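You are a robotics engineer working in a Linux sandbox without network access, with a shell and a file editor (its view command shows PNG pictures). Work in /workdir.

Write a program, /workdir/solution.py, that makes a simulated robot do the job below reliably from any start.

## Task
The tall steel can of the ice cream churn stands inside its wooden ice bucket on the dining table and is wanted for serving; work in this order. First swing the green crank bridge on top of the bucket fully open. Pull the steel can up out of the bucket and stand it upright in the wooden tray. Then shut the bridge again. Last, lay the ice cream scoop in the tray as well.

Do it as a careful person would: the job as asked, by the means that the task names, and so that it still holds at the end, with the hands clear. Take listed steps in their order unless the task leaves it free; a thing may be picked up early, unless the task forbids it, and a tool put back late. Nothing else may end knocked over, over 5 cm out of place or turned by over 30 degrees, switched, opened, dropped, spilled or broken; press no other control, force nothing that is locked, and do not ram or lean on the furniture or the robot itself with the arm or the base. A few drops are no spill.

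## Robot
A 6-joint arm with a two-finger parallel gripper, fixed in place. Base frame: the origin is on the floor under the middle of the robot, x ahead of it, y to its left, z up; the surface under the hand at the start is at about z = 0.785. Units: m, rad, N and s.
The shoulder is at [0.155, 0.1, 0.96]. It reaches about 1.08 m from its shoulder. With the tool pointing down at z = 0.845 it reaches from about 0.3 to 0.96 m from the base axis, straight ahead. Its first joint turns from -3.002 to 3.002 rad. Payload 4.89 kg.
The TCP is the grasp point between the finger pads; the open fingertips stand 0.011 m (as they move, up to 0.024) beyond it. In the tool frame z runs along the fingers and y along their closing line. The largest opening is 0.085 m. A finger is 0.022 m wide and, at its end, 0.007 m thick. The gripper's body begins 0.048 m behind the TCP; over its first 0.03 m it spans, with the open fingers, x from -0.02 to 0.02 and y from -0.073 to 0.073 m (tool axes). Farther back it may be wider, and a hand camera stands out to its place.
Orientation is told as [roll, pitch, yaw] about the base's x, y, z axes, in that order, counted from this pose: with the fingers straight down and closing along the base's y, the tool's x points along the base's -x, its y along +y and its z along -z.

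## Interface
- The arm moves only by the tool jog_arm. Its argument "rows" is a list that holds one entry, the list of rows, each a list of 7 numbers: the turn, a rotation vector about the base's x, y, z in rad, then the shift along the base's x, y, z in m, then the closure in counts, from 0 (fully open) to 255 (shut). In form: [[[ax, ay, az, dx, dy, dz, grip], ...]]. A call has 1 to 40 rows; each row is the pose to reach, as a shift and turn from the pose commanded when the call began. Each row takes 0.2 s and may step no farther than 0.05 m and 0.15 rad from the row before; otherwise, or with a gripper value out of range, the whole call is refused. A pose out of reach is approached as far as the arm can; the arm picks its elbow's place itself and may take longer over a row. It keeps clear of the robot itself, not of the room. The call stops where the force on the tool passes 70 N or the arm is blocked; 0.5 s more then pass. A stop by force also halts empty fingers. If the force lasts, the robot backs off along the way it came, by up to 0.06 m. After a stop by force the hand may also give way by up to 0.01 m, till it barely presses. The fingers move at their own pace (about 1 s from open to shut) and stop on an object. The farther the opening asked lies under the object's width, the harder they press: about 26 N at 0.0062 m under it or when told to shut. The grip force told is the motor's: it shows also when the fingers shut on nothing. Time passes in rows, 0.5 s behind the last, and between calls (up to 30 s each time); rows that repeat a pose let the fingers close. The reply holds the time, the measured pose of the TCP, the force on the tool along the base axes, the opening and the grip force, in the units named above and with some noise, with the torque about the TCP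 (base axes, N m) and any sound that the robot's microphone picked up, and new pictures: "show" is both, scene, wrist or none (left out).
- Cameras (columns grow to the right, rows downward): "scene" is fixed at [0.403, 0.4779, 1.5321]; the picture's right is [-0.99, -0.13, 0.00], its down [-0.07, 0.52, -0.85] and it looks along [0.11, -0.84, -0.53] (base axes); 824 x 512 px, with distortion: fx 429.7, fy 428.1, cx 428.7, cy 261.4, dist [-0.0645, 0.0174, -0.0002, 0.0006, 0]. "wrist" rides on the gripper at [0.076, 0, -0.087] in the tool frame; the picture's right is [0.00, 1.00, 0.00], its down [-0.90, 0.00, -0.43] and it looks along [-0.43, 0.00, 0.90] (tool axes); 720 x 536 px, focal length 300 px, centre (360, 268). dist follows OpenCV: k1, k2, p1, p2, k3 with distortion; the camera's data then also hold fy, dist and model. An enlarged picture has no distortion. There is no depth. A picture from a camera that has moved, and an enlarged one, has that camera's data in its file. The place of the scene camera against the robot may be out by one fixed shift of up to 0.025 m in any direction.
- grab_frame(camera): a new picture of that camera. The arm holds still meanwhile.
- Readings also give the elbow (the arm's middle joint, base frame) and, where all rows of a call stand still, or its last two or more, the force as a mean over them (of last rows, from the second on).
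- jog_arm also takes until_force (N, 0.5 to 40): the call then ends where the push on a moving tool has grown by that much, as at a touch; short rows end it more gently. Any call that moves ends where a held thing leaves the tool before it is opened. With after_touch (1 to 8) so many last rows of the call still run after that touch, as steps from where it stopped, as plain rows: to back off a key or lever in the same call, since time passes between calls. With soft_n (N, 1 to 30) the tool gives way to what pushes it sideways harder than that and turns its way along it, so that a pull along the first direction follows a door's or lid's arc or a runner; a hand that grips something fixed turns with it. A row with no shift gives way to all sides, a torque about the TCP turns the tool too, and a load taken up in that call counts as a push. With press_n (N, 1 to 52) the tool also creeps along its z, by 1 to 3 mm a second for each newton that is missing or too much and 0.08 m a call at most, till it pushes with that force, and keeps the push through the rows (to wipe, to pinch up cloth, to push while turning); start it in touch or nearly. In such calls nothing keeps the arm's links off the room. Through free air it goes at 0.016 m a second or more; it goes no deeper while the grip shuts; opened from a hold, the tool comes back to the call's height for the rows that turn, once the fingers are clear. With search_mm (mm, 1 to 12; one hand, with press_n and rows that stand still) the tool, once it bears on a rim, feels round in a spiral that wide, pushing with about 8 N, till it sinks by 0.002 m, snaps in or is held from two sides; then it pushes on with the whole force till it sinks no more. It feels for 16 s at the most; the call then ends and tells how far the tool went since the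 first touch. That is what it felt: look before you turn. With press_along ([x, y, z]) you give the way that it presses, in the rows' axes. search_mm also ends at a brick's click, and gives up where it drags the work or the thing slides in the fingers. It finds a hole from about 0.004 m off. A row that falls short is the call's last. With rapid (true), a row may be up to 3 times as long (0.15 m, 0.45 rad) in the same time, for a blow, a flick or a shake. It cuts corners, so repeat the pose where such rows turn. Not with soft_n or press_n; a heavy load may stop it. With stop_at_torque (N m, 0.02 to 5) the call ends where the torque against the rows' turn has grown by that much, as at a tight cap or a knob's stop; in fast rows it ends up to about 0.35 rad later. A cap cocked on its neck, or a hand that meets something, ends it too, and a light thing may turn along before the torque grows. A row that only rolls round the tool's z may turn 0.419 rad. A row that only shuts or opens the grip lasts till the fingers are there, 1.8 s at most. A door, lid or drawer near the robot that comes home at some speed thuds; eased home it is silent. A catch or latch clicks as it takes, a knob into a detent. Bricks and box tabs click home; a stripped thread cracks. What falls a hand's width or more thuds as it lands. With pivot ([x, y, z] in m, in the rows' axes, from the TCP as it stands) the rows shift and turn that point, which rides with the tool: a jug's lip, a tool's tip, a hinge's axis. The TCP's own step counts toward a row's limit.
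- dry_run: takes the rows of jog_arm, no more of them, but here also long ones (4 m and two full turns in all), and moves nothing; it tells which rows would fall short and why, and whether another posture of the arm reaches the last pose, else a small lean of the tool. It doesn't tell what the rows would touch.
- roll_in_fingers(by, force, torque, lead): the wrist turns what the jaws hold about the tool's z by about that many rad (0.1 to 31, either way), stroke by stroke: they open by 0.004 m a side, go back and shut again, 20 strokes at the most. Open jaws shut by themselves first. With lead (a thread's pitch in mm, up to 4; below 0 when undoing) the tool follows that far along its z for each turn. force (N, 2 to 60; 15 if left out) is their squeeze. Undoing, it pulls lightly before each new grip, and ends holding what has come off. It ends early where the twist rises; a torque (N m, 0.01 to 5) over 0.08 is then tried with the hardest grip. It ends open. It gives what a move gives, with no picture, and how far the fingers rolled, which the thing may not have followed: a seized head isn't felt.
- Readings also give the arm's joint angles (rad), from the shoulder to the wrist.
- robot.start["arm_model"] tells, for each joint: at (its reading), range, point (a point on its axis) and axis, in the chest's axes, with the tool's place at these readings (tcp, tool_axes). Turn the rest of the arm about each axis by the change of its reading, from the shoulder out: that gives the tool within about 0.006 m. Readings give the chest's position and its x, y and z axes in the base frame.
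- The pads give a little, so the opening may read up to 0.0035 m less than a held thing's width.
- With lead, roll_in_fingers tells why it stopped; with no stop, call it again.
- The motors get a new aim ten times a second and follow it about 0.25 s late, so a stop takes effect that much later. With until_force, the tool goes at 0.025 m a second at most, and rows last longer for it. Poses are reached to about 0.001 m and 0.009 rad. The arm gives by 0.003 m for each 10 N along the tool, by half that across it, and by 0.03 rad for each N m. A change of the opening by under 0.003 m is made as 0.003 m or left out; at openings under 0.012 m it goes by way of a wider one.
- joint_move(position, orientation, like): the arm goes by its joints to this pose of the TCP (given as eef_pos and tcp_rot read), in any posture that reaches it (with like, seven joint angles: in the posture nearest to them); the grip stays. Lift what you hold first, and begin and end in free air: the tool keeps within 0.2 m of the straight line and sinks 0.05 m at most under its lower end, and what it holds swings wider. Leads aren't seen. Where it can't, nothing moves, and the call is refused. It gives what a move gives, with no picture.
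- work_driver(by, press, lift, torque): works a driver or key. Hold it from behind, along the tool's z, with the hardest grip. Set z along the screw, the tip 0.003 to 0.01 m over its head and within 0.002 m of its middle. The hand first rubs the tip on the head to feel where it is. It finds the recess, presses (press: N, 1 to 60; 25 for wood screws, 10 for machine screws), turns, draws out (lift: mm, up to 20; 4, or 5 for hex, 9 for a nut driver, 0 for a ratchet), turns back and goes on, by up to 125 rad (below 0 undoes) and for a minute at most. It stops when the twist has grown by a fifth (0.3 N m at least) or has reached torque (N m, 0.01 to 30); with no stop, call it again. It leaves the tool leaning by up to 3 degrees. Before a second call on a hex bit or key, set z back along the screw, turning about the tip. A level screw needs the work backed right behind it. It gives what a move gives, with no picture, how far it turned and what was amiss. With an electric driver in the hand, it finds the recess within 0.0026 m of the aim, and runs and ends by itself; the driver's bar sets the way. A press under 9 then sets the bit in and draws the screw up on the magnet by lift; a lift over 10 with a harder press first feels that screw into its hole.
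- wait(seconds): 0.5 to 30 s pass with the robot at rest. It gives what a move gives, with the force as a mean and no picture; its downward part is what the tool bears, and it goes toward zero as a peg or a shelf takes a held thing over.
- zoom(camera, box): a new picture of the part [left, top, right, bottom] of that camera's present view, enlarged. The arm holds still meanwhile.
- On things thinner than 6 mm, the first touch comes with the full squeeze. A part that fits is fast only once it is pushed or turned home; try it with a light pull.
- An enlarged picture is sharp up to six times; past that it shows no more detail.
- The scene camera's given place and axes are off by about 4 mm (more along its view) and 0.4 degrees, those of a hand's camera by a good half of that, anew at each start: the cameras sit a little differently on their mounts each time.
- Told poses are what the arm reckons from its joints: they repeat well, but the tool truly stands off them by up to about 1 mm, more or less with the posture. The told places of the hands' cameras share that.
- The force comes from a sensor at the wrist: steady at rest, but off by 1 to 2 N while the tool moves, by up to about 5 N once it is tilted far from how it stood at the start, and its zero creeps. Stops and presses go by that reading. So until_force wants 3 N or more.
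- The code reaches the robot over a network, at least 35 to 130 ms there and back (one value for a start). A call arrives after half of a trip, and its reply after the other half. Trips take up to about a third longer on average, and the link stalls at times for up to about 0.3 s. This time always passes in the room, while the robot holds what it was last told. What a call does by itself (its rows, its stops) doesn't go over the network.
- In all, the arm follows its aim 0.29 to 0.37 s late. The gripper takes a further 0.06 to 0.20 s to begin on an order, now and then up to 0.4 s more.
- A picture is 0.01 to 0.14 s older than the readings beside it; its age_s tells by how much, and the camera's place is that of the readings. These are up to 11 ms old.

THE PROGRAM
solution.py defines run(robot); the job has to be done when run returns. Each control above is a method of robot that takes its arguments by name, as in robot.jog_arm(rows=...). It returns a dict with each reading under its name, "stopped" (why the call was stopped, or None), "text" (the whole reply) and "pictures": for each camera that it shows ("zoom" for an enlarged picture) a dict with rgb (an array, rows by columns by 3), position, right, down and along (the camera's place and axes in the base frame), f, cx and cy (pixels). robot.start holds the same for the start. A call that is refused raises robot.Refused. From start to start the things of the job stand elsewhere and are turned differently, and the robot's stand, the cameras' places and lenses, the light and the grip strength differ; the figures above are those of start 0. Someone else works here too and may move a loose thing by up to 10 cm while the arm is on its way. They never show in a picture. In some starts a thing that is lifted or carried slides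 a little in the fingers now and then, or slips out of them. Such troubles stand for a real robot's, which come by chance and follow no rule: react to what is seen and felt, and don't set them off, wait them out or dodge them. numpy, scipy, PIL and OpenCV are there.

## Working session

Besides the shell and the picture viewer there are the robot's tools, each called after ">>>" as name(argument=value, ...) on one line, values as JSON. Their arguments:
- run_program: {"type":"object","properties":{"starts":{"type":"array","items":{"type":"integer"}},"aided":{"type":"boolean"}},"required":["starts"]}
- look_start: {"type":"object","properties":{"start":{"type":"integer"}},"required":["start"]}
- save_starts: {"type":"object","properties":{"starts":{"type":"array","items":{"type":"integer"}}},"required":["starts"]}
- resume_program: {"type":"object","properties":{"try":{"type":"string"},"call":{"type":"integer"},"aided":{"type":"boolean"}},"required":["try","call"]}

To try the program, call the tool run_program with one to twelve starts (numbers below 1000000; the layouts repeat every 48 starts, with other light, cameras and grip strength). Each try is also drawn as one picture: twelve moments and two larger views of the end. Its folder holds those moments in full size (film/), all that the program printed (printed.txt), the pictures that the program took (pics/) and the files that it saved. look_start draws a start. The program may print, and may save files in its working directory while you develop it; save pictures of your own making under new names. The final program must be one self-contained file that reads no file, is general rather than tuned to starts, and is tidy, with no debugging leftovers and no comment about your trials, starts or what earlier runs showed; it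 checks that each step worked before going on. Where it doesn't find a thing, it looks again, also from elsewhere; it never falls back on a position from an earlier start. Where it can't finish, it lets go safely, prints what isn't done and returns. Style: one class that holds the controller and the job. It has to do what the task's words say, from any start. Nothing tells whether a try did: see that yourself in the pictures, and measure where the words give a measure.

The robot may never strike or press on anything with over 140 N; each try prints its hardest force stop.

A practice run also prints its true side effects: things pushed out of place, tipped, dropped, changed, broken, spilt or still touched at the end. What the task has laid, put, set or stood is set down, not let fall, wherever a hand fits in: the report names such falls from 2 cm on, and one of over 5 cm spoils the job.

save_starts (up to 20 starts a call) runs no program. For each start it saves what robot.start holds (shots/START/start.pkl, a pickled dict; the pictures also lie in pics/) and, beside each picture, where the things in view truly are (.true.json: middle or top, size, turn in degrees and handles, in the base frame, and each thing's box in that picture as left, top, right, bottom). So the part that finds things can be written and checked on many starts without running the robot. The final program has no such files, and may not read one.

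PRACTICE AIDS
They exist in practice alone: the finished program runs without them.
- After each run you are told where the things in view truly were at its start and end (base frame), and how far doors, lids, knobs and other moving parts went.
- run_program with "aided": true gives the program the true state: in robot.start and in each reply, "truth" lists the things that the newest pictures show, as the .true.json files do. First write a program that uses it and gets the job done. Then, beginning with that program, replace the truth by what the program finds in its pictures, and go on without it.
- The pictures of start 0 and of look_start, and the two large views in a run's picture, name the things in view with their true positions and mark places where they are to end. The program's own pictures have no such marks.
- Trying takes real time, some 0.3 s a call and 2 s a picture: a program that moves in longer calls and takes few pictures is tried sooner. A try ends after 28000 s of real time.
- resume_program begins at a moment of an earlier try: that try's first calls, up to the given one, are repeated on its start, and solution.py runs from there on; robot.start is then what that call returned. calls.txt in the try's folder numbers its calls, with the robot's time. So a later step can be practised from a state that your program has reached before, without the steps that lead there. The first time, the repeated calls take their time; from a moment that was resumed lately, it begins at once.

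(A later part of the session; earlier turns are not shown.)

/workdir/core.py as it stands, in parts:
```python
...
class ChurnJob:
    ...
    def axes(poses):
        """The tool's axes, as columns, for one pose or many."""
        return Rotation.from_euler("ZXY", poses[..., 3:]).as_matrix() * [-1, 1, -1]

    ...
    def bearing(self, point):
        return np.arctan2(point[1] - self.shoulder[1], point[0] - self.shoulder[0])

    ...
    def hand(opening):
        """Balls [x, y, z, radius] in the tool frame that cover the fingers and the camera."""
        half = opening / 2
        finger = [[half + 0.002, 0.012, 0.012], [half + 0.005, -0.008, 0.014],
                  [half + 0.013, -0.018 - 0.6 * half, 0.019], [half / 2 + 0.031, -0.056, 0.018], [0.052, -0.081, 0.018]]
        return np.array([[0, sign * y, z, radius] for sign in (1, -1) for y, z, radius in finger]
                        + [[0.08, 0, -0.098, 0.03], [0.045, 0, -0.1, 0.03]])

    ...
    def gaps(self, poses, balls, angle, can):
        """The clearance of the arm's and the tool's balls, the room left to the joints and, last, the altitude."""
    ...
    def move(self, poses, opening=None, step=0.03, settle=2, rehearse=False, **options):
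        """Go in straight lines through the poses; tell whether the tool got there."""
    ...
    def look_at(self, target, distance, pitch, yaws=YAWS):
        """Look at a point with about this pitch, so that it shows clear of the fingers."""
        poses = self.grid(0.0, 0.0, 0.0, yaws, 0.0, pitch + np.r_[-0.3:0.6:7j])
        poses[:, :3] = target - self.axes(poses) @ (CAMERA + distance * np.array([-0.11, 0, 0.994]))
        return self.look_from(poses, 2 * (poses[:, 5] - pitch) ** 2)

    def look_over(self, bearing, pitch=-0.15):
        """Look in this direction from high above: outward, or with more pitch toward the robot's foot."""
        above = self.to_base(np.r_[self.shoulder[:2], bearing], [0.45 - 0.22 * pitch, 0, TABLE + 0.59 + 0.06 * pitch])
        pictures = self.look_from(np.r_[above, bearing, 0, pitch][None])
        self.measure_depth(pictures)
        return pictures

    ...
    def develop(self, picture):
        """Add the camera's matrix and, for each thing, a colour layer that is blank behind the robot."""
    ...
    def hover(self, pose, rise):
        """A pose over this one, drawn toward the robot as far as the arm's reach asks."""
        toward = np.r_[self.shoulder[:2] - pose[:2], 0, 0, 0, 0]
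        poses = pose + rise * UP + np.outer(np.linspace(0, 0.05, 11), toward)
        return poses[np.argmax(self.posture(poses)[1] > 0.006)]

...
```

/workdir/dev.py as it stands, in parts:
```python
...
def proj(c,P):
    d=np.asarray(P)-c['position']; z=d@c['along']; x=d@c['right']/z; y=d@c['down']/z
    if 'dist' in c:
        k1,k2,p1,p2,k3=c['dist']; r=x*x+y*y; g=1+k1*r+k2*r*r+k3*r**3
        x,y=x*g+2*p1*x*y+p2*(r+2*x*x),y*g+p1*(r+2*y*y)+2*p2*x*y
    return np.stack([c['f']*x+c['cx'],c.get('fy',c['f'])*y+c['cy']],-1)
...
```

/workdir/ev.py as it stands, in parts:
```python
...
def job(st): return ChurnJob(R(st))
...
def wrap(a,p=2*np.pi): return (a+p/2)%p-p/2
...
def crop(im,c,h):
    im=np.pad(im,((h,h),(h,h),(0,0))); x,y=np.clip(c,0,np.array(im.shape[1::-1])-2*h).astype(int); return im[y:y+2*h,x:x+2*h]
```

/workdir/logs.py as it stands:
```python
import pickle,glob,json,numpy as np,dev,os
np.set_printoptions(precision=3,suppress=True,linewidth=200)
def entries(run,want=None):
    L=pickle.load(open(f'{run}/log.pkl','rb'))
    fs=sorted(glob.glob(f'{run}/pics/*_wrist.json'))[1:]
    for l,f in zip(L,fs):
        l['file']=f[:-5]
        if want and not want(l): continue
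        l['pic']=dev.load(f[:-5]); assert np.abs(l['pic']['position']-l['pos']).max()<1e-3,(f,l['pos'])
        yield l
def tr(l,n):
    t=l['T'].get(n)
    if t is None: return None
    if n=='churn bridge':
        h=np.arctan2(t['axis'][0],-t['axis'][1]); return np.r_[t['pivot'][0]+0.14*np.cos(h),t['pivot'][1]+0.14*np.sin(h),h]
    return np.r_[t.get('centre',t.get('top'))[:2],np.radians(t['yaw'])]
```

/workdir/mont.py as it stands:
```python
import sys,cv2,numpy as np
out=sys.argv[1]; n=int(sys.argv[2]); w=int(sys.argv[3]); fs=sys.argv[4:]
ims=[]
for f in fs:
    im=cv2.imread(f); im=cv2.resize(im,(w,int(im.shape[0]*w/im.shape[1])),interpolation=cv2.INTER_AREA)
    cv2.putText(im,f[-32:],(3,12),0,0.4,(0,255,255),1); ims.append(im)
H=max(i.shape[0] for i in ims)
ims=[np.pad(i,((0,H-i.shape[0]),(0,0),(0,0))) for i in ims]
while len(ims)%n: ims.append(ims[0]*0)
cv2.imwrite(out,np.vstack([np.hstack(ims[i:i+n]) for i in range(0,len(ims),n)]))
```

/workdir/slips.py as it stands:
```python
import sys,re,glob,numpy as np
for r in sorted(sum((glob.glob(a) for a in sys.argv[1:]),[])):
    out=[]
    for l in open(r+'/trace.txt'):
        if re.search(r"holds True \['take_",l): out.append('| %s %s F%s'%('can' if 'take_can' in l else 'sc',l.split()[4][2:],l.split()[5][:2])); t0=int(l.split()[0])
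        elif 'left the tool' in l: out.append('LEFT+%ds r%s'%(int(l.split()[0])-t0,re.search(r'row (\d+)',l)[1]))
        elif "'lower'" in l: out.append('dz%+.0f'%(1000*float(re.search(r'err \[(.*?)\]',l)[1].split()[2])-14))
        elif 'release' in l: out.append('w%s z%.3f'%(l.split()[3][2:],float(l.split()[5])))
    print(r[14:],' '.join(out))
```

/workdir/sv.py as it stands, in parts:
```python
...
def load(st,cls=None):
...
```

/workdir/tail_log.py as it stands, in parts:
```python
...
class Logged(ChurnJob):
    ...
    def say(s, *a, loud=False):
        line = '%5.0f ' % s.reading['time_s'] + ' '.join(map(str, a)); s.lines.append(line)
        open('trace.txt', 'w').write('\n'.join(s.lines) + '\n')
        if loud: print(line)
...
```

```bash
cd /workdir && cat > solution.py <<'E'
def run(robot):
    print(robot.start["text"][:700])
    robot.grab_frame(camera="wrist")
E
python mont.py m.png 4 390 runs/030_start156/pics/{097,122,140,142,146,148,151,154}_wrist.png; python slips.py 'runs/025_start108' 'runs/026_start108' 'runs/029_start108'; grep -h "route" runs/026_start108/trace.txt | sed -n 9,16p | cut -c1-230
```

```text
108 | can 0061 F39 dz+0 w0061 z0.958 | sc 0261 F39 LEFT+2s r8 w0 z0.912 | sc 0264 F39 LEFT+6s r11 w0 z1.001 | sc 0261 F39 dz+6 w0235 z0.832
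108 | can 0049 F37 w02 z1.038 | can 0072 F39 dz+0 w0072 z0.957 | sc 0261 F39 w0455 z0.906 | sc 0273 F40 dz+1 w0267 z0.825
  111 route [ 0.419  0.247  1.358 -2.236  0.     0.64 ] [ 0.434  0.396  1.317 -1.846  0.     0.488] [ 0.45   0.548  1.261 -2.01   0.     0.19 ] [ 0.488  0.69   1.128 -1.833  0.     0.25 ]
  122 route [ 0.546  0.674  1.128 -1.833  0.     0.25 ] [ 0.431  0.561  1.197 -1.998  0.     0.284] [ 0.351  0.449  1.168 -1.823  0.     0.191] [ 0.318  0.366  1.145 -1.571  0.     0.1  ]
  131 route [ 0.378  0.366  1.145 -1.571  0.     0.1  ] [ 0.354  0.378  1.109 -1.396  0.     0.154] [ 0.33   0.391  1.073 -1.222  0.     0.208] [ 0.307  0.404  1.038 -1.047  0.     0.262]
  153 route [ 0.308  0.404  1.188 -1.047  0.     0.262] [ 0.348  0.533  1.279 -0.163  0.     0.262] [ 0.339  0.646  1.263 -0.639  0.     0.262] [ 0.446  0.808  1.038 -1.309  0.     0.262]
  175 route [ 0.444  0.807  1.048 -1.311  0.     0.264] [ 0.446  0.762  1.085 -1.515  0.     0.247] [ 0.456  0.743  1.11  -1.629  0.     0.225] [ 0.489  0.686  1.128 -1.833  0.     0.25 ]
  183 route [ 0.547  0.671  1.128 -1.833  0.     0.25 ] [ 0.507  0.696  1.141 -1.832  0.     0.254] [ 0.472  0.71   1.154 -1.866  0.     0.228] [ 0.438  0.742  1.133 -1.833  0.     0.25 ]
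  190 route [ 0.496  0.726  1.133 -1.833  0.     0.25 ] [ 0.471  0.584  1.259 -1.97   0.     0.519] [ 0.431  0.447  1.311 -1.711  0.     0.62 ] [ 0.37   0.283  1.358 -2.236  0.     0.64 ]
  200 route [ 0.417  0.246  1.358 -2.236  0.     0.64 ] [ 0.4    0.291  1.339 -0.143  0.     0.568] [0.409 0.32  1.323 1.157 0.    0.298] [0.456 0.43  1.308 3.147 0.    0.175]
```

>>> resume_program(try="runs/030_start156", call=99)

```text
start 156: the program ran to its end; ended at 232 s after 1 calls; force stops 0; side effects: churn can is still touched; picture: runs/031_start156/film.png
truly, at the start (base frame, m): churn bridge middle [0.349, 0.43, 0.998], turned to -0.0 degrees (shut 0.0, open 105.0); churn can middle [0.35, 0.43, 0.876], turned -90.0 degrees; wooden tray top [0.55, 0.79, 0.794], turned -90.0 degrees; ice cream scoop middle [0.219, 0.899, 0.798], turned -178.0 degrees; churn crank middle [0.294, 0.43, 1.076], turned to 0.0 degrees (shut 0.0, open 360.0)
truly, at the end (base frame, m): churn bridge middle [0.532, 0.432, 1.128], turned to 105.0 degrees (shut 0.0, open 105.0); churn can middle [0.283, 0.538, 1.182], turned 156.0 degrees; ice cream scoop middle [0.219, 0.899, 0.798], turned -178.0 degrees; churn dasher middle [0.283, 0.538, 1.172], turned to 0.2 degrees (shut 0.0, open 360.0); churn crank middle [0.622, 0.433, 1.161], turned to 0.0 degrees (shut 0.0, open 360.0); ice cream churn middle [0.356, 0.43, 0.885], turned -89.0 degrees
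truly, parts that move: churn bridge turns from 0 (shut) to 105 (open) degrees: -0 at the start, -0 to 105 on the way, 105 at the end; churn crank turns from 0 (shut) to 360 (open) degrees: 0 at the start, 0 to 0 on the way, 0 at the end; churn dasher turns from 0 (shut) to 360 (open) degrees: 0 at the start, 0 to 0.3 on the way, 0.2 at the end
time_s: 231.6
eef_pos: [0.3106, 0.499, 1.2634]
tcp_rot: [-0.002, 0.525, 0.501]
contact_force: [0.6, 0.1, -4.1]
ft_torque: [-0.21, 0.12, -0.03]
gripper_width: 0.0065
grasp_force: 35.2
joint angles: [0.798, 0.555, 0.0, 0.48, 0.529, 1.426, 0.258]
elbow: [0.211, 0.1649, 1.3209]
joints allow a turn about the tool's z of: [2.793, -3.316]
chest position: [-0.0, -0.0, 0.96]
chest axes: [[1.0, 0.0, 0.0], [0.0, 1.0, -0.0001], [0.0, 0.0001, 1.0]]
```

View /workdir/m.png

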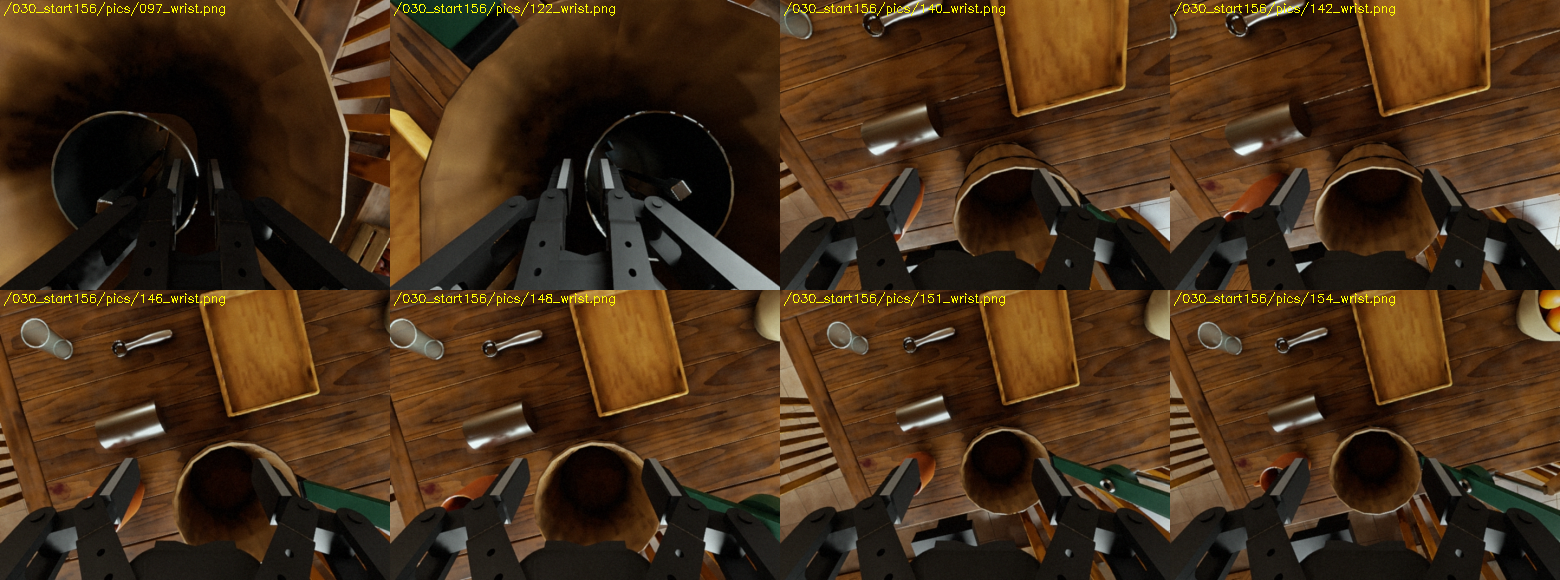

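```bash
cd /workdir && python - <<'E'
import json
for t in json.load(open('shots/0/pics/000_wrist.true.json'))['things']:
    if 'can' in t['name'] or 'dasher' in t['name']: print(t)
E
cat > tail_fall.py <<'E'


class Faller(Logged):
    """test only: lets the can fall once along its carry"""
    fell = False
    def carry(s, thing, plan, widths):
        if thing == 'can' and not s.fell:
            s.fell = True
            rng = np.random.default_rng(int(s.robot.start['pictures']['wrist']['rgb'].sum()) % 9973)
            route = np.r_[[s.pose], s.route(s.hover(plan(), 0.08), 0.0)[::2]]
            cum = np.r_[0, np.cumsum(np.linalg.norm(np.diff(route[:, :2], axis=0), axis=1))]
            at = lambda d: np.array([np.interp(d, cum, c) for c in route.T])
            d = rng.uniform(0.14, cum[-1] - 0.05)
            s.move([p for p, c in zip(route[1:], cum[1:]) if c < d - 0.04] + [at(d - 0.04)], 0.0, step=0.02, settle=0)
            s.move(at(d + 0.03), 0.03, step=0.02)
            s.say('TEST: let the can fall at %.2f of %.2f' % (d, cum[-1]), s.pose, loud=True)
        return super().carry(thing, plan, widths)
E
cat > tail_falldata.py <<'E'


class Data(Faller):
    def release(s, *a):
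        left = super().release(*a); s.can = None
        s.robot.wait(seconds=5)
        b = s.bearing(left)
        s.look_over(b); s.look_over(b + 0.35, pitch=0.2)
        t = s.T['churn can']; c = np.array(t['centre'])
        s.look_at(c, 0.42, 0.1)
        s.say('TRUE', {k: v for k, v in s.T['churn can'].items() if k not in ('box', 'name', 'size')}, 'moved', c[:2] - left[:2], loud=True)
        for yaw in np.radians(t['yaw']) + np.arange(4) * np.pi / 2:
            s.look_at(c, 0.36, 0.6, yaw + np.array([0, -0.25, 0.25]))
        raise RuntimeError('test over')


def run(robot):
    Data(robot).run()
E
cat core.py tail_log.py tail_fall.py tail_falldata.py > solution.py
```

```text
{'name': 'churn can', 'centre': [0.43, -0.3, 0.876], 'size': [0.1, 0.1, 0.165], 'yaw': 180.0, 'tilt': 0, 'foot_top_z': [0.794, 0.959], 'box': [221, 167, 297, 237]}
```

>>> run_program(starts=[0,2,5,11,12,14,23,27,34,35,40,47], aided=true)

```text
start 0: the program ran to its end; ended at 204 s after 100 calls; force stops 0; side effects: churn can tipped; chair is still touched; churn can was dropped, not set down; picture: runs/032_start0/film.png
truly, at the start (base frame, m): churn bridge middle [0.43, -0.299, 0.998], turned to -0.0 degrees (shut 0.0, open 105.0); churn can middle [0.43, -0.3, 0.876], turned 180.0 degrees; wooden tray top [0.79, -0.5, 0.794], turned 180.0 degrees; ice cream scoop middle [0.654, -0.017, 0.798], turned 136.0 degrees; churn crank middle [0.43, -0.244, 1.076], turned to 0.0 degrees (shut 0.0, open 360.0)
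truly, at the end (base frame, m): churn bridge middle [0.429, -0.482, 1.128], turned to 105.0 degrees (shut 0.0, open 105.0); churn can middle [0.292, -0.605, 0.835], turned -140.0 degrees; wooden tray top [0.79, -0.5, 0.794], turned 180.0 degrees; ice cream scoop middle [0.654, -0.017, 0.798], turned 136.0 degrees; ice cream churn middle [0.431, -0.306, 0.885], turned 179.0 degrees
truly, parts that move: churn bridge turns from 0 (shut) to 105 (open) degrees: -0 at the start, -0 to 105 on the way, 105 at the end; churn crank turns from 0 (shut) to 360 (open) degrees: 0 at the start, 0 to 0 on the way, 0 at the end; churn dasher turns from 0 (shut) to 360 (open) degrees: 0 at the start, 0 to 4.1 on the way, 4.1 at the end
  142 TEST: let the can fall at 0.30 of 0.46 [ 0.689 -0.438  1.195  1.818  0.     0.262]
The can slipped out of the fingers.
  183 TRUE {'centre': [0.292, -0.605, 0.835], 'yaw': -140.0, 'tilt': 90, 'foot_top_z': [0.764, 0.906]} moved [-0.443 -0.177]
Stopped because test over. Not done: stand the can in the tray, shut the bridge, lay the scoop in the tray.

start 2: the program ran to its end; ended at 169 s after 81 calls; force stops 0; side effects: churn can tipped; churn can was dropped, not set down; picture: runs/032_start2/film.png
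truly, at the start (base frame, m): churn bridge middle [0.48, -0.299, 0.998], turned to -0.0 degrees (shut 0.0, open 105.0); churn can middle [0.48, -0.3, 0.876], turned 180.0 degrees; wooden tray top [0.84, -0.5, 0.794], turned 180.0 degrees; ice cream scoop middle [0.719, 0.019, 0.798], turned -155.0 degrees; churn crank middle [0.48, -0.244, 1.076], turned to 0.0 degrees (shut 0.0, open 360.0)
truly, at the end (base frame, m): churn bridge middle [0.475, -0.484, 1.128], turned to 105.0 degrees (shut 0.0, open 105.0); wooden tray top [0.84, -0.5, 0.794], turned 180.0 degrees; ice cream scoop middle [0.719, 0.019, 0.798], turned -155.0 degrees
truly, parts that move: churn bridge turns from 0 (shut) to 105 (open) degrees: -0 at the start, -0 to 105 on the way, 105 at the end; churn crank turns from 0 (shut) to 360 (open) degrees: 0 at the start, 0 to 0.5 on the way, 0.5 at the end; churn dasher turns from 0 (shut) to 360 (open) degrees: 0 at the start, -0.1 to 0 on the way, -0.1 at the end
  139 TEST: let the can fall at 0.23 of 0.43 [ 0.666 -0.414  1.224  1.608  0.     0.262]
The can slipped out of the fingers.
  169 TRUE {'centre': [0.516, -2.004, 0.05], 'yaw': 157.0, 'tilt': 90, 'foot_top_z': [-0.002, 0.103]} moved [-0.197 -1.589]
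Stopped because test over. Not done: stand the can in the tray, shut the bridge, lay the scoop in the tray.

start 5: the program ran to its end; ended at 191 s after 93 calls; force stops 0; side effects: churn can tipped; churn can was dropped, not set down; picture: runs/032_start5/film.png
truly, at the start (base frame, m): churn bridge middle [0.48, -0.299, 0.998], turned to -0.0 degrees (shut 0.0, open 105.0); churn can middle [0.48, -0.3, 0.876], turned -180.0 degrees; wooden tray top [0.84, -0.5, 0.794], turned 180.0 degrees; ice cream scoop middle [0.889, -0.181, 0.798], turned 40.0 degrees; churn crank middle [0.48, -0.244, 1.076], turned to 0.0 degrees (shut 0.0, open 360.0)
truly, at the end (base frame, m): churn bridge middle [0.478, -0.483, 1.128], turned to 105.0 degrees (shut 0.0, open 105.0); churn can middle [0.92, -0.474, 0.843], turned 24.0 degrees; wooden tray top [0.842, -0.505, 0.794], turned -179.0 degrees; ice cream scoop middle [0.889, -0.181, 0.798], turned 40.0 degrees; wooden tray middle [0.842, -0.505, 0.805], turned -179.0 degrees; ice cream churn middle [0.479, -0.307, 0.885], turned 180.0 degrees; churn crank middle [0.478, -0.572, 1.161], turned to 0.0 degrees (shut 0.0, open 360.0)
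truly, parts that move: churn bridge turns from 0 (shut) to 105 (open) degrees: -0 at the start, -0 to 105 on the way, 105 at the end; churn crank turns from 0 (shut) to 360 (open) degrees: 0 at the start, 0 to 0 on the way, 0 at the end; churn dasher turns from 0 (shut) to 360 (open) degrees: 0 at the start, -2 to 0.4 on the way, -2 at the end
  142 TEST: let the can fall at 0.30 of 0.49 [ 0.716 -0.48   1.276  1.768  0.     0.524]
The can slipped out of the fingers.
  146 stop ['release', 'release', 'release'] err [-0.002  0.    -0.041] [1.6, 0.7, 1.9] 0.02 ['row 6 (row 6: joint 3 at its end (1 is at the shoulder); short by 0.012 m and 0.0 rad)']
  183 TRUE {'centre': [0.92, -0.474, 0.843], 'yaw': 24.0, 'tilt': 90, 'foot_top_z': [0.784, 0.902]} moved [0.158 0.001]
  191 no travel ['look_at', 'release'] [ 0.665 -0.555  0.907  3.56   0.     1.2  ]
Stopped because test over. Not done: stand the can in the tray, shut the bridge, lay the scoop in the tray.

start 11: the program ran to its end; ended at 229 s after 108 calls; force stops 0; side effects: churn can tipped; churn can was dropped, not set down; churn can was let fall 26 cm into its place; picture: runs/032_start11/film.png
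truly, at the start (base frame, m): churn bridge middle [0.482, -0.409, 0.998], turned to -0.0 degrees (shut 0.0, open 105.0); churn can middle [0.481, -0.41, 0.876], turned 135.0 degrees; wooden tray top [0.594, -0.806, 0.794], turned 135.0 degrees; ice cream scoop middle [0.752, -0.465, 0.798], turned -92.0 degrees; churn crank middle [0.52, -0.371, 1.076], turned to 0.0 degrees (shut 0.0, open 360.0)
truly, at the end (base frame, m): churn bridge middle [0.352, -0.539, 1.128], turned to 105.0 degrees (shut 0.0, open 105.0); churn can middle [0.519, -0.729, 0.859], turned -173.0 degrees; ice cream scoop middle [0.752, -0.465, 0.798], turned -92.0 degrees; ice cream churn middle [0.477, -0.414, 0.885], turned 135.0 degrees; wooden tray middle [0.594, -0.806, 0.805], turned 135.0 degrees; clay water jug middle [0.736, -0.212, 0.87], turned -135.0 degrees
truly, parts that move: churn bridge turns from 0 (shut) to 105 (open) degrees: -0 at the start, -0 to 105 on the way, 105 at the end; churn crank turns from 0 (shut) to 360 (open) degrees: 0 at the start, 0 to 0 on the way, 0 at the end; churn dasher turns from 0 (shut) to 360 (open) degrees: 0 at the start, 0 to 1.9 on the way, 1.9 at the end
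  127 stop ['feel', 'take_can', 'serve_can'] err [ 0.    -0.     0.017] [1.1, -0.1, -1.6] 0.0199 stopped in row 14: the force on the tool changed by as much as was asked; the commanded pose now lies on the row's line, as far along as the tool got
  127 holds False ['take_can'] 0.0199 0.0 [1.1, -0.1, -1.6]
  138 moved can [-0.03  -0.007 -0.017] ['look_at', 'locate_tray'] tilt 0
  183 TEST: let the can fall at 0.24 of 0.31 [ 0.522 -0.62   1.098  0.676  0.     0.524]
The can slipped out of the fingers.
  221 TRUE {'centre': [0.519, -0.729, 0.859], 'yaw': -173.0, 'tilt': 102, 'foot_top_z': [0.774, 0.945]} moved [-0.03 -0.07]
Stopped because test over. Not done: stand the can in the tray, shut the bridge, lay the scoop in the tray.

start 12: the program ran to its end; ended at 277 s after 127 calls; force stops 0; side effects: churn can tipped; churn can was dropped, not set down; picture: runs/032_start12/film.png
truly, at the start (base frame, m): churn bridge middle [0.349, 0.43, 0.998], turned to -0.0 degrees (shut 0.0, open 105.0); churn can middle [0.35, 0.43, 0.876], turned -90.0 degrees; wooden tray top [0.55, 0.79, 0.794], turned -90.0 degrees; ice cream scoop middle [0.219, 0.899, 0.798], turned -178.0 degrees; churn crank middle [0.294, 0.43, 1.076], turned to 0.0 degrees (shut 0.0, open 360.0)
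truly, at the end (base frame, m): churn bridge middle [0.532, 0.427, 1.128], turned to 104.8 degrees (shut 0.0, open 105.0); churn can middle [0.467, 0.561, 0.853], turned 29.0 degrees; wooden tray top [0.55, 0.79, 0.794], turned -90.0 degrees; ice cream scoop middle [0.219, 0.899, 0.798], turned -178.0 degrees; ice cream churn middle [0.356, 0.428, 0.885], turned -90.0 degrees; clay water jug middle [0.029, 0.47, 0.87], turned 0.0 degrees; churn crank middle [0.621, 0.427, 1.161], turned to 0.0 degrees (shut 0.0, open 360.0)
truly, parts that move: churn bridge turns from 0 (shut) to 105 (open) degrees: -0 at the start, -0 to 105 on the way, 104.8 at the end; churn crank turns from 0 (shut) to 360 (open) degrees: 0 at the start, 0 to 0 on the way, 0 at the end; churn dasher turns from 0 (shut) to 360 (open) degrees: 0 at the start, 0 to 1.4 on the way, 1.4 at the end
  162 moved can [ 0.027 -0.003  0.087] ['take_can', 'serve_can'] tilt 1
  162 holds False ['take_can'] 0.0194 0.4 [0.9, 0.4, 0.6]
  220 TEST: let the can fall at 0.39 of 0.47 [0.537 0.769 1.116 3.528 0.    0.524]
The can slipped out of the fingers.
  261 TRUE {'centre': [0.467, 0.561, 0.853], 'yaw': 29.0, 'tilt': 104, 'foot_top_z': [0.77, 0.936]} moved [-0.056 -0.253]
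Stopped because test over. Not done: stand the can in the tray, shut the bridge, lay the scoop in the tray.

start 14: the program ran to its end; ended at 217 s after 106 calls; force stops 0; side effects: churn can tipped; churn can was dropped, not set down; picture: runs/032_start14/film.png
truly, at the start (base frame, m): churn bridge middle [0.43, -0.349, 0.998], turned to -0.0 degrees (shut 0.0, open 105.0); churn can middle [0.43, -0.35, 0.876], turned -180.0 degrees; wooden tray top [0.79, -0.55, 0.794], turned 180.0 degrees; ice cream scoop middle [0.672, -0.145, 0.798], turned -165.0 degrees
truly, at the end (base frame, m): churn bridge middle [0.431, -0.531, 1.128], turned to 104.8 degrees (shut 0.0, open 105.0); churn can middle [0.878, -0.585, 0.843], turned -12.0 degrees; wooden tray top [0.789, -0.55, 0.794], turned -180.0 degrees; ice cream scoop middle [0.672, -0.145, 0.798], turned -165.0 degrees; wooden tray middle [0.789, -0.55, 0.805], turned -180.0 degrees; churn dasher middle [0.88, -0.575, 0.843], turned to -1.8 degrees (shut 0.0, open 360.0); ice cream churn middle [0.431, -0.355, 0.885], turned 180.0 degrees; orange middle [0.771, -0.927, 0.93], turned 180.0 degrees
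truly, parts that move: churn bridge turns from 0 (shut) to 105 (open) degrees: -0 at the start, -0 to 105 on the way, 104.8 at the end; churn crank turns from 0 (shut) to 360 (open) degrees: 0 at the start, 0 to 0.1 on the way, 0.1 at the end; churn dasher turns from 0 (shut) to 360 (open) degrees: -0 at the start, -1.8 to 0.1 on the way, -1.8 at the end
  151 TEST: let the can fall at 0.28 of 0.42 [ 0.705 -0.49   1.184 -3.58   0.     0.262]
The can slipped out of the fingers.
  192 TRUE {'centre': [0.878, -0.585, 0.843], 'yaw': -12.0, 'tilt': 91, 'foot_top_z': [0.772, 0.915]} moved [ 0.152 -0.137]
Stopped because test over. Not done: stand the can in the tray, shut the bridge, lay the scoop in the tray.

start 23: the program ran to its end; ended at 288 s after 134 calls; force stops 0; side effects: churn can tipped; churn can was dropped, not set down; churn can was let fall 32 cm into its place; picture: runs/032_start23/film.png
truly, at the start (base frame, m): churn bridge middle [0.349, 0.43, 0.998], turned to -0.0 degrees (shut 0.0, open 105.0); churn can middle [0.35, 0.43, 0.876], turned -90.0 degrees; wooden tray top [0.55, 0.79, 0.794], turned -90.0 degrees; ice cream scoop middle [0.179, 0.858, 0.798], turned -103.0 degrees; churn crank middle [0.294, 0.43, 1.076], turned to 0.0 degrees (shut 0.0, open 360.0)
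truly, at the end (base frame, m): churn bridge middle [0.532, 0.432, 1.128], turned to 104.9 degrees (shut 0.0, open 105.0); churn can middle [0.261, 0.699, 0.835], turned -167.0 degrees; wooden tray top [0.55, 0.79, 0.794], turned -90.0 degrees; ice cream scoop middle [0.179, 0.858, 0.798], turned -103.0 degrees; churn dasher middle [0.263, 0.69, 0.835], turned to -1.6 degrees (shut 0.0, open 360.0); wooden tray middle [0.55, 0.79, 0.805], turned -90.0 degrees; ice cream churn middle [0.356, 0.431, 0.885], turned -90.0 degrees; churn crank middle [0.621, 0.433, 1.161], turned to -0.0 degrees (shut 0.0, open 360.0)
truly, parts that move: churn bridge turns from 0 (shut) to 105 (open) degrees: -0 at the start, -0 to 105 on the way, 104.9 at the end; churn crank turns from 0 (shut) to 360 (open) degrees: 0 at the start, 0 to 0 on the way, -0 at the end; churn dasher turns from 0 (shut) to 360 (open) degrees: 0 at the start, -1.6 to 0.1 on the way, -1.6 at the end
  156 moved can [-0.028  0.032  0.   ] ['take_can', 'serve_can'] tilt 0
  156 find can ['take_can', 'serve_can'] NONE err 54.6 58.1 -0.0 extra 0.005 vis 0.68 q 0.28
  156 holds False ['take_can'] 0.02 0.1 [0.4, -0.2, 1.4]
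  216 TEST: let the can fall at 0.17 of 0.53 [ 0.34   0.588  1.288 -0.84   0.     0.524]
The can slipped out of the fingers.
  256 TRUE {'centre': [0.261, 0.699, 0.835], 'yaw': -167.0, 'tilt': 90, 'foot_top_z': [0.777, 0.893]} moved [-0.111  0.077]
Stopped because test over. Not done: stand the can in the tray, shut the bridge, lay the scoop in the tray.

start 27: the program ran to its end; ended at 211 s after 102 calls; force stops 0; side effects: churn can tipped; churn can was dropped, not set down; picture: runs/032_start27/film.png
truly, at the start (base frame, m): churn bridge middle [0.43, -0.249, 0.998], turned to -0.0 degrees (shut 0.0, open 105.0); churn can middle [0.43, -0.25, 0.876], turned -180.0 degrees; wooden tray top [0.79, -0.45, 0.794], turned 180.0 degrees; ice cream scoop middle [0.828, -0.087, 0.798], turned -67.0 degrees; churn crank middle [0.43, -0.194, 1.076], turned to 0.0 degrees (shut 0.0, open 360.0)
truly, at the end (base frame, m): churn bridge middle [0.427, -0.434, 1.128], turned to 104.8 degrees (shut 0.0, open 105.0); churn can middle [0.186, -0.644, 0.831], turned 90.0 degrees; wooden tray top [0.791, -0.45, 0.794], turned -180.0 degrees; ice cream scoop middle [0.828, -0.087, 0.798], turned -67.0 degrees; churn dasher middle [0.187, -0.654, 0.832], turned to -0.3 degrees (shut 0.0, open 360.0); ice cream churn middle [0.429, -0.258, 0.885], turned 179.0 degrees
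truly, parts that move: churn bridge turns from 0 (shut) to 105 (open) degrees: -0 at the start, -0 to 104.8 on the way, 104.8 at the end; churn crank turns from 0 (shut) to 360 (open) degrees: 0 at the start, 0 to 0 on the way, 0 at the end; churn dasher turns from 0 (shut) to 360 (open) degrees: 0 at the start, -0.3 to 0 on the way, -0.3 at the end
  147 TEST: let the can fall at 0.38 of 0.46 [ 0.762 -0.413  1.099  1.506  0.     0.262]
The can slipped out of the fingers.
  189 TRUE {'centre': [0.186, -0.644, 0.831], 'yaw': 90.0, 'tilt': 92, 'foot_top_z': [0.778, 0.885]} moved [-0.622 -0.225]
Stopped because test over. Not done: stand the can in the tray, shut the bridge, lay the scoop in the tray.

start 34: the program ran to its end; ended at 213 s after 104 calls; force stops 0; side effects: churn can tipped; churn can was dropped, not set down; picture: runs/032_start34/film.png
truly, at the start (base frame, m): churn bridge middle [0.551, 0.34, 0.998], turned to -0.0 degrees (shut 0.0, open 105.0); churn can middle [0.552, 0.339, 0.876], turned -135.0 degrees; wooden tray top [0.948, 0.453, 0.794], turned -135.0 degrees; ice cream scoop middle [0.657, 0.578, 0.798], turned 124.0 degrees; churn crank middle [0.512, 0.379, 1.076], turned to 0.0 degrees (shut 0.0, open 360.0)
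truly, at the end (base frame, m): churn bridge middle [0.679, 0.208, 1.129], turned to 104.4 degrees (shut 0.0, open 105.0); churn can middle [0.844, 0.423, 0.857], turned 69.0 degrees; ice cream scoop middle [0.657, 0.578, 0.798], turned 124.0 degrees; churn crank middle [0.741, 0.144, 1.162], turned to -0.0 degrees (shut 0.0, open 360.0); wooden tray middle [0.947, 0.453, 0.805], turned -135.0 degrees; ice cream churn middle [0.556, 0.333, 0.885], turned -136.0 degrees; orange middle [1.2, 0.172, 0.93], turned -135.0 degrees
truly, parts that move: churn bridge turns from 0 (shut) to 105 (open) degrees: -0 at the start, -0 to 104.4 on the way, 104.4 at the end; churn crank turns from 0 (shut) to 360 (open) degrees: 0 at the start, 0 to 0 on the way, -0 at the end; churn dasher turns from 0 (shut) to 360 (open) degrees: 0 at the start, 0 to 0 on the way, 0 at the end
  148 TEST: let the can fall at 0.18 of 0.37 [0.716 0.359 1.301 3.129 0.    0.524]
The can slipped out of the fingers.
  190 TRUE {'centre': [0.844, 0.423, 0.857], 'yaw': 69.0, 'tilt': 100, 'foot_top_z': [0.779, 0.935]} moved [0.124 0.017]
  213 stop ['look_at', 'release', 'serve_can'] err [-0.029  0.003  0.003] [-1.2, 0.4, -0.1] 0.0853 stopped in row 4: the arm was blocked (forearm on something outside); the commanded pose is now the measured one
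Stopped because test over. Not done: stand the can in the tray, shut the bridge, lay the scoop in the tray.

start 35: the program ran to its end; ended at 261 s after 125 calls; force stops 0; side effects: churn can tipped; churn can was dropped, not set down; picture: runs/032_start35/film.png
truly, at the start (base frame, m): churn bridge middle [0.349, 0.43, 0.998], turned to -0.0 degrees (shut 0.0, open 105.0); churn can middle [0.35, 0.43, 0.876], turned -90.0 degrees; wooden tray top [0.55, 0.79, 0.794], turned -90.0 degrees; ice cream scoop middle [0.2, 0.966, 0.798], turned -164.0 degrees; churn crank middle [0.294, 0.43, 1.076], turned to 0.0 degrees (shut 0.0, open 360.0)
truly, at the end (base frame, m): churn bridge middle [0.531, 0.43, 1.128], turned to 104.9 degrees (shut 0.0, open 105.0); churn can middle [0.177, 0.64, 0.835], turned -135.0 degrees; wooden tray top [0.55, 0.79, 0.794], turned -90.0 degrees; ice cream scoop middle [0.2, 0.966, 0.798], turned -164.0 degrees; churn dasher middle [0.184, 0.633, 0.835], turned to -0.1 degrees (shut 0.0, open 360.0); clay water jug middle [0.029, 0.47, 0.87], turned 0.0 degrees; drinking glass middle [-0.03, 0.95, 0.83], turned 125.0 degrees
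truly, parts that move: churn bridge turns from 0 (shut) to 105 (open) degrees: -0 at the start, -0 to 105 on the way, 104.9 at the end; churn crank turns from 0 (shut) to 360 (open) degrees: 0 at the start, -0.1 to 0 on the way, -0.1 at the end; churn dasher turns from 0 (shut) to 360 (open) degrees: 0 at the start, -0.1 to 0 on the way, -0.1 at the end
  178 TEST: let the can fall at 0.15 of 0.45 [0.341 0.561 1.266 0.29  0.    0.262]
The can slipped out of the fingers.
  181 stop ['release', 'release', 'release'] err [-0.     0.    -0.056] [0.3, 0.1, -0.4] 0.02 ['row 4 (row 4: joint 3 at its end (1 is at the shoulder); short by 0.006 m and 0.0 rad)']
  211 TRUE {'centre': [0.177, 0.64, 0.835], 'yaw': -135.0, 'tilt': 90, 'foot_top_z': [0.782, 0.888]} moved [-0.148  0.034]
Stopped because test over. Not done: stand the can in the tray, shut the bridge, lay the scoop in the tray.

start 40: the program ran to its end; ended at 238 s after 110 calls; force stops 0; side effects: churn can tipped; churn can was dropped, not set down; churn can was let fall 27 cm into its place; picture: runs/032_start40/film.png
truly, at the start (base frame, m): churn bridge middle [0.551, 0.34, 0.998], turned to -0.0 degrees (shut 0.0, open 105.0); churn can middle [0.552, 0.339, 0.876], turned -135.0 degrees; wooden tray top [0.948, 0.453, 0.794], turned -135.0 degrees; ice cream scoop middle [0.681, 0.585, 0.798], turned -76.0 degrees; churn crank middle [0.512, 0.379, 1.076], turned to 0.0 degrees (shut 0.0, open 360.0)
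truly, at the end (base frame, m): churn bridge middle [0.684, 0.212, 1.128], turned to 105.0 degrees (shut 0.0, open 105.0); churn can middle [0.544, 0.547, 0.835], turned -131.0 degrees; ice cream scoop middle [0.685, 0.591, 0.798], turned -80.0 degrees; clay water jug middle [0.353, 0.594, 0.87], turned -45.0 degrees; churn dasher middle [0.552, 0.54, 0.835], turned to -0.2 degrees (shut 0.0, open 360.0); ice cream churn middle [0.557, 0.334, 0.885], turned -134.0 degrees
truly, parts that move: churn bridge turns from 0 (shut) to 105 (open) degrees: -0 at the start, -0 to 105 on the way, 105 at the end; churn crank turns from 0 (shut) to 360 (open) degrees: 0 at the start, 0 to 0 on the way, 0 at the end; churn dasher turns from 0 (shut) to 360 (open) degrees: 0 at the start, -0.2 to 0 on the way, -0.2 at the end
  160 TEST: let the can fall at 0.20 of 0.27 [0.811 0.458 1.125 3.029 0.    0.524]
The can slipped out of the fingers.
  202 TRUE {'centre': [0.544, 0.547, 0.835], 'yaw': -131.0, 'tilt': 90, 'foot_top_z': [0.78, 0.889]} moved [-0.266  0.136]
Stopped because test over. Not done: stand the can in the tray, shut the bridge, lay the scoop in the tray.

start 47: the program ran to its end; ended at 229 s after 110 calls; force stops 0; side effects: churn can tipped; churn can was dropped, not set down; churn can was let fall 21 cm into its place; picture: runs/032_start47/film.png
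truly, at the start (base frame, m): churn bridge middle [0.43, -0.349, 0.998], turned to -0.0 degrees (shut 0.0, open 105.0); churn can middle [0.43, -0.35, 0.876], turned 180.0 degrees; wooden tray top [0.79, -0.55, 0.794], turned 180.0 degrees; ice cream scoop middle [0.899, -0.261, 0.798], turned 0.0 degrees; churn crank middle [0.43, -0.294, 1.076], turned to 0.0 degrees (shut 0.0, open 360.0)
truly, at the end (base frame, m): churn bridge middle [0.43, -0.531, 1.128], turned to 104.9 degrees (shut 0.0, open 105.0); churn can middle [0.715, -0.588, 0.844], turned 151.0 degrees; ice cream scoop middle [0.899, -0.261, 0.798], turned 0.0 degrees; churn dasher middle [0.72, -0.58, 0.844], turned to 0.7 degrees (shut 0.0, open 360.0); wooden tray middle [0.786, -0.556, 0.805], turned -179.0 degrees; ice cream churn middle [0.431, -0.355, 0.885], turned 180.0 degrees; churn crank middle [0.43, -0.621, 1.161], turned to 0.0 degrees (shut 0.0, open 360.0)
truly, parts that move: churn bridge turns from 0 (shut) to 105 (open) degrees: -0 at the start, -0 to 105 on the way, 104.9 at the end; churn crank turns from 0 (shut) to 360 (open) degrees: 0 at the start, 0 to 0 on the way, 0 at the end; churn dasher turns from 0 (shut) to 360 (open) degrees: 0 at the start, 0 to 1.1 on the way, 0.7 at the end
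  153 TEST: let the can fall at 0.40 of 0.46 [ 0.787 -0.502  1.061  1.804  0.     0.262]
The can slipped out of the fingers.
  194 TRUE {'centre': [0.715, -0.588, 0.844], 'yaw': 151.0, 'tilt': 90, 'foot_top_z': [0.784, 0.904]} moved [-0.119 -0.095]
Stopped because test over. Not done: stand the can in the tray, shut the bridge, lay the scoop in the tray.
```

```bash
cd /workdir && cat > t35.py <<'E'
from ev import *
rows=[[],[],[],[]]
def can(l):
    t=l['T']['churn can']; y,ti=np.radians([t['yaw'],t['tilt']]); return np.array(t['centre']),y,ti
def at(j,l):
    j.pose=l['pose']; j.reading=l['reading']; j.load=l['load']; j.churn=l['churn']; j.tray=l['tray']; j.angle=l['angle']; j.mount_error=l['mount']
    return j.develop(l['pic'])
if __name__=='__main__':
  for st in (0,5,11,12,14,23,34,35,47):
    E=list(entries(f'runs/032_start{st}',lambda l:'release' in l['who'])); j=job(st)
    c,y,ti=can(E[-1]); ax=np.array([np.sin(y),-np.cos(y),0])
    l=E[4]; p=at(j,l); px=dev.proj(p,c)
    g=lambda im:(255*(im/255.)**0.7).astype(np.uint8)
    lay=lambda L,k:cv2.cvtColor(np.clip(np.nan_to_num(L-np.nanpercentile(L,5))*k+20,0,255).astype(np.uint8),cv2.COLOR_GRAY2BGR)
    rows[0].append(crop(g(p['rgb'][...,::-1]),px,100)); rows[1].append(crop(lay(p['scoop'],70),px,100))
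    O=E[6:]; best=max(O,key=lambda l:(l['pos']-c)@-ax); p=at(j,best); px=dev.proj(p,c)
    rows[2].append(crop(g(p['rgb'][...,::-1]),px,100)); rows[3].append(crop(lay(p['can'],70),px,100))
    print(st,len(E),(best['pos']-c)@-ax)
  cv2.imwrite('m.png',np.vstack([np.hstack(r) for r in rows]))
E
python t35.py
```

```text
0 10 0.046039941530360846
5 8 0.16933029313389758
11 8 -0.15614084002617667
12 10 0.17196415193813366
14 10 0.21661566586799794
23 12 0.12299075500798298
34 9 0.17248439118908684
35 14 0.12395581874200179
47 10 0.030228304809789167
```

View /workdir/m.png

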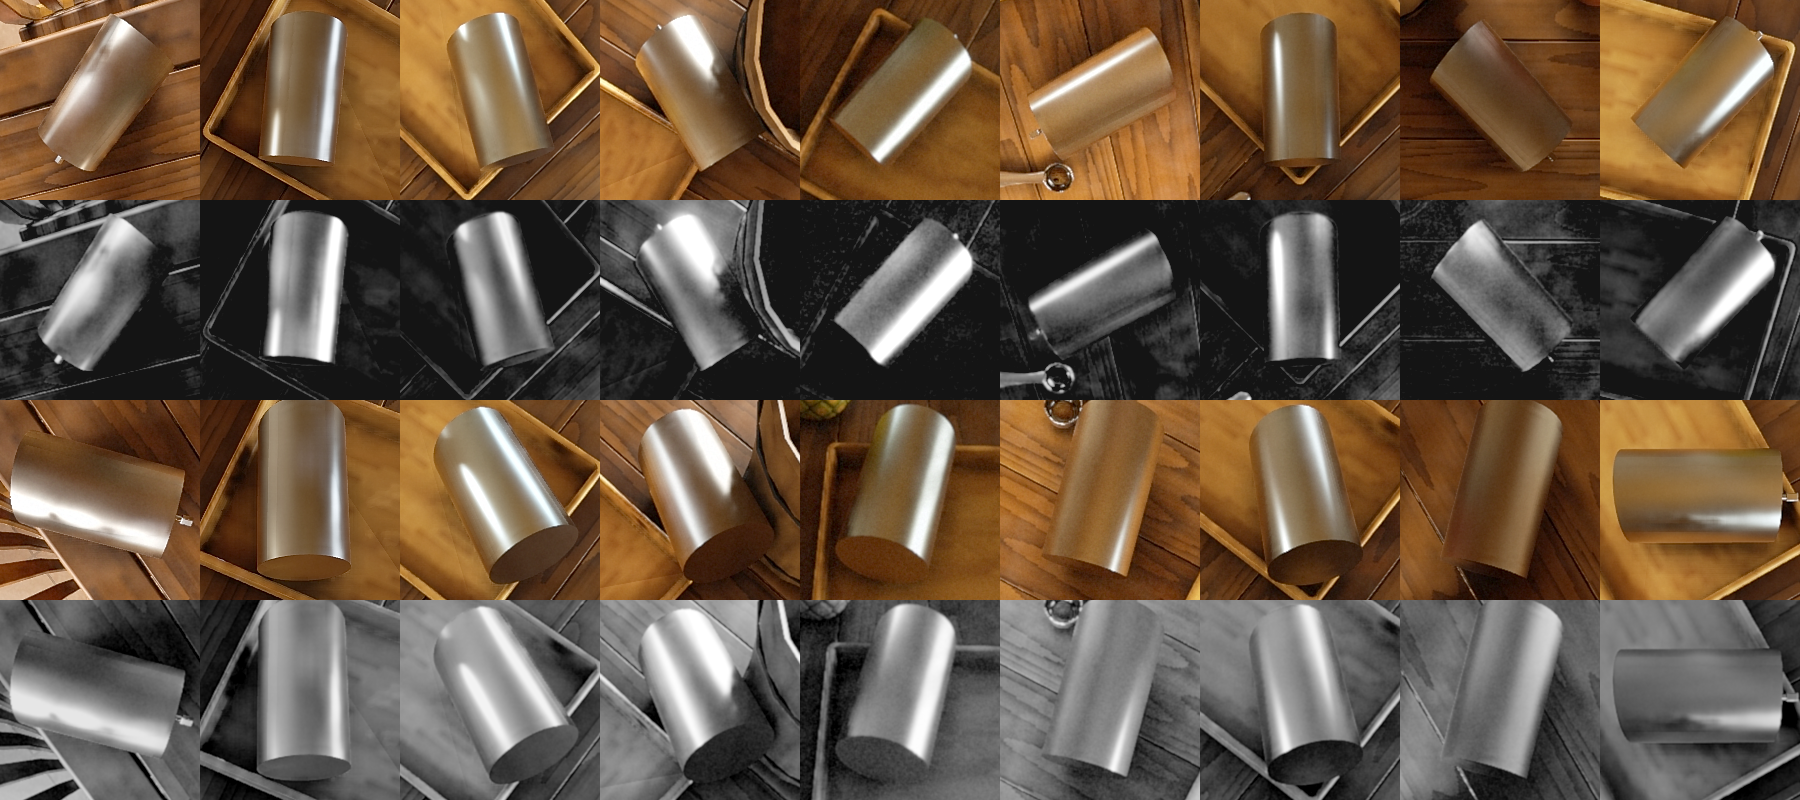

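```bash
cd /workdir && cat > t36.py <<'E'
from t35 import *
for st in (0,5,11,12,14,23,27,34,35,40,47,156):
    if st==156:
        run='runs/032_start12'; E=list(entries(run,lambda l:'release' in l['who'])); c,y,ti=np.array([0.138,0.658,0.835]),np.radians(-87),np.pi/2
    else:
        run=f'runs/032_start{st}'; E=list(entries(run,lambda l:'release' in l['who'])); c,y,ti=can(E[-1])
    j=job(st); at(j,E[-1]); j.cloud=np.load(run+'/cloud.npy'); 
    ax=np.array([np.sin(y)*np.sin(ti),-np.cos(y)*np.sin(ti),np.cos(ti)]); mouth=c+0.0825*ax
    d=j.cloud-c; keep=np.linalg.norm(d-np.clip(d@ax,-0.08,0.08)[:,None]*ax,axis=1)>0.075; j.cloud=j.cloud[keep]; j.obstacles=cKDTree(j.cloud)
    h=np.arctan2(ax[1],ax[0]); out=[]
    for phi in np.radians([40,50,60,70]):
        best=[]
        for side in (1,-1):
            for flip in (0,1):
                pt=mouth+side*0.049*np.array([-np.sin(h),np.cos(h),0])
                yaw=h+np.pi if flip==0 else h; s=1 if flip==0 else -1
                pose=np.r_[pt,yaw,0,s*(np.pi/2-phi)]
                z=j.axes(pose)[:,2]
                if z[:2]@ax[:2]>0: pose[5]*=-1; z=j.axes(pose)[:,2]
                P=np.array([pose,pose-np.r_[0.04*z,0,0,0]])
                g=j.gaps(P,j.hand(0.02),j.angle,None)[:,:-1]; best.append((g.min(),int(g.min(0).argmin())))
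        out.append('%3.0f: %+.3f(%d)'%(np.degrees(phi),*max(best)))
    print(st,'mouth',mouth,'out %.0f'%np.degrees(wrap(h-j.bearing(mouth))),'r %.2f'%np.hypot(*(mouth-j.shoulder)[:2]),' '.join(out))
E
python t36.py
```

```text
0 mouth [ 0.239 -0.542  0.835] out -158 r 0.57  40: -0.003(30)  50: -0.007(23)  60: -0.025(23)  70: -0.031(21)
5 mouth [ 0.954 -0.549  0.843] out -34 r 1.05  40: -0.657(55)  50: -0.578(55)  60: -0.493(55)  70: -0.404(55)
11 mouth [ 0.509 -0.649  0.842] out 152 r 0.79  40: -0.044(19)  50: -0.043(21)  60: -0.024(24)  70: -0.041(24)
12 mouth [0.506 0.491 0.833] out -109 r 0.66  40: +0.011(14)  50: +0.015(42)  60: -0.002(27)  70: -0.037(27)
14 mouth [ 0.861 -0.666  0.842] out -62 r 1.04  40: -0.454(55)  50: -0.396(55)  60: -0.340(55)  70: -0.284(55)
23 mouth [0.242 0.779 0.835] out 26 r 0.80  40: -0.197(55)  50: -0.115(55)  60: -0.026(55)  70: +0.054(0)
27 mouth [ 0.268 -0.644  0.828] out 72 r 0.68  40: +0.051(35)  50: +0.037(26)  60: +0.031(26)  70: +0.033(13)
34 mouth [0.92  0.394 0.843] out -46 r 0.95  40: -0.389(55)  50: -0.316(55)  60: -0.240(55)  70: -0.161(55)
35 mouth [0.119 0.698 0.835] out 50 r 0.70  40: +0.022(39)  50: +0.033(44)  60: +0.039(44)  70: +0.048(44)
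40 mouth [0.482 0.601 0.835] out 84 r 0.73  40: +0.011(23)  50: +0.015(44)  60: +0.014(44)  70: +0.020(39)
47 mouth [ 0.755 -0.516  0.844] out 98 r 0.87  40: +0.017(19)  50: +0.031(19)  60: +0.035(42)  70: +0.039(42)
156 mouth [0.056 0.654 0.835] out 93 r 0.65  40: +0.039(53)  50: +0.054(0)  60: +0.062(0)  70: +0.071(0)
```

```bash
cd /workdir && cat > t37.py <<'E'
from t35 import *
ims=[]
g=lambda im:(255*(im/255.)**0.7).astype(np.uint8)
for st in (0,5,11,12,14,23,27,34,35,40,47):
    E=list(entries(f'runs/032_start{st}',lambda l:'release' in l['who'])); j=job(st)
    c,y,ti=can(E[-1]); ax=np.array([np.sin(y)*np.sin(ti),-np.cos(y)*np.sin(ti),np.cos(ti)])
    for sg in (1,-1):
        e=c+sg*0.0825*ax
        f=lambda l:(l['pos']-e)@ax*sg/np.linalg.norm(l['pos']-e)
        best=max(E,key=f)
        if f(best)>0.15 and sg==1:
            p=at(j,best); im=crop(g(p['rgb'][...,::-1]),dev.proj(p,e),100).copy(); cv2.putText(im,'%d %.2f'%(st,f(best)),(3,14),0,0.5,(0,255,255)); ims.append(im)
while len(ims)%5: ims.append(ims[0]*0)
cv2.imwrite('m.png',cv2.resize(np.vstack([np.hstack(ims[i:i+5]) for i in range(0,len(ims),5)]),None,fx=1.4,fy=1.4))
E
python t37.py
```

```text
(no output)
```

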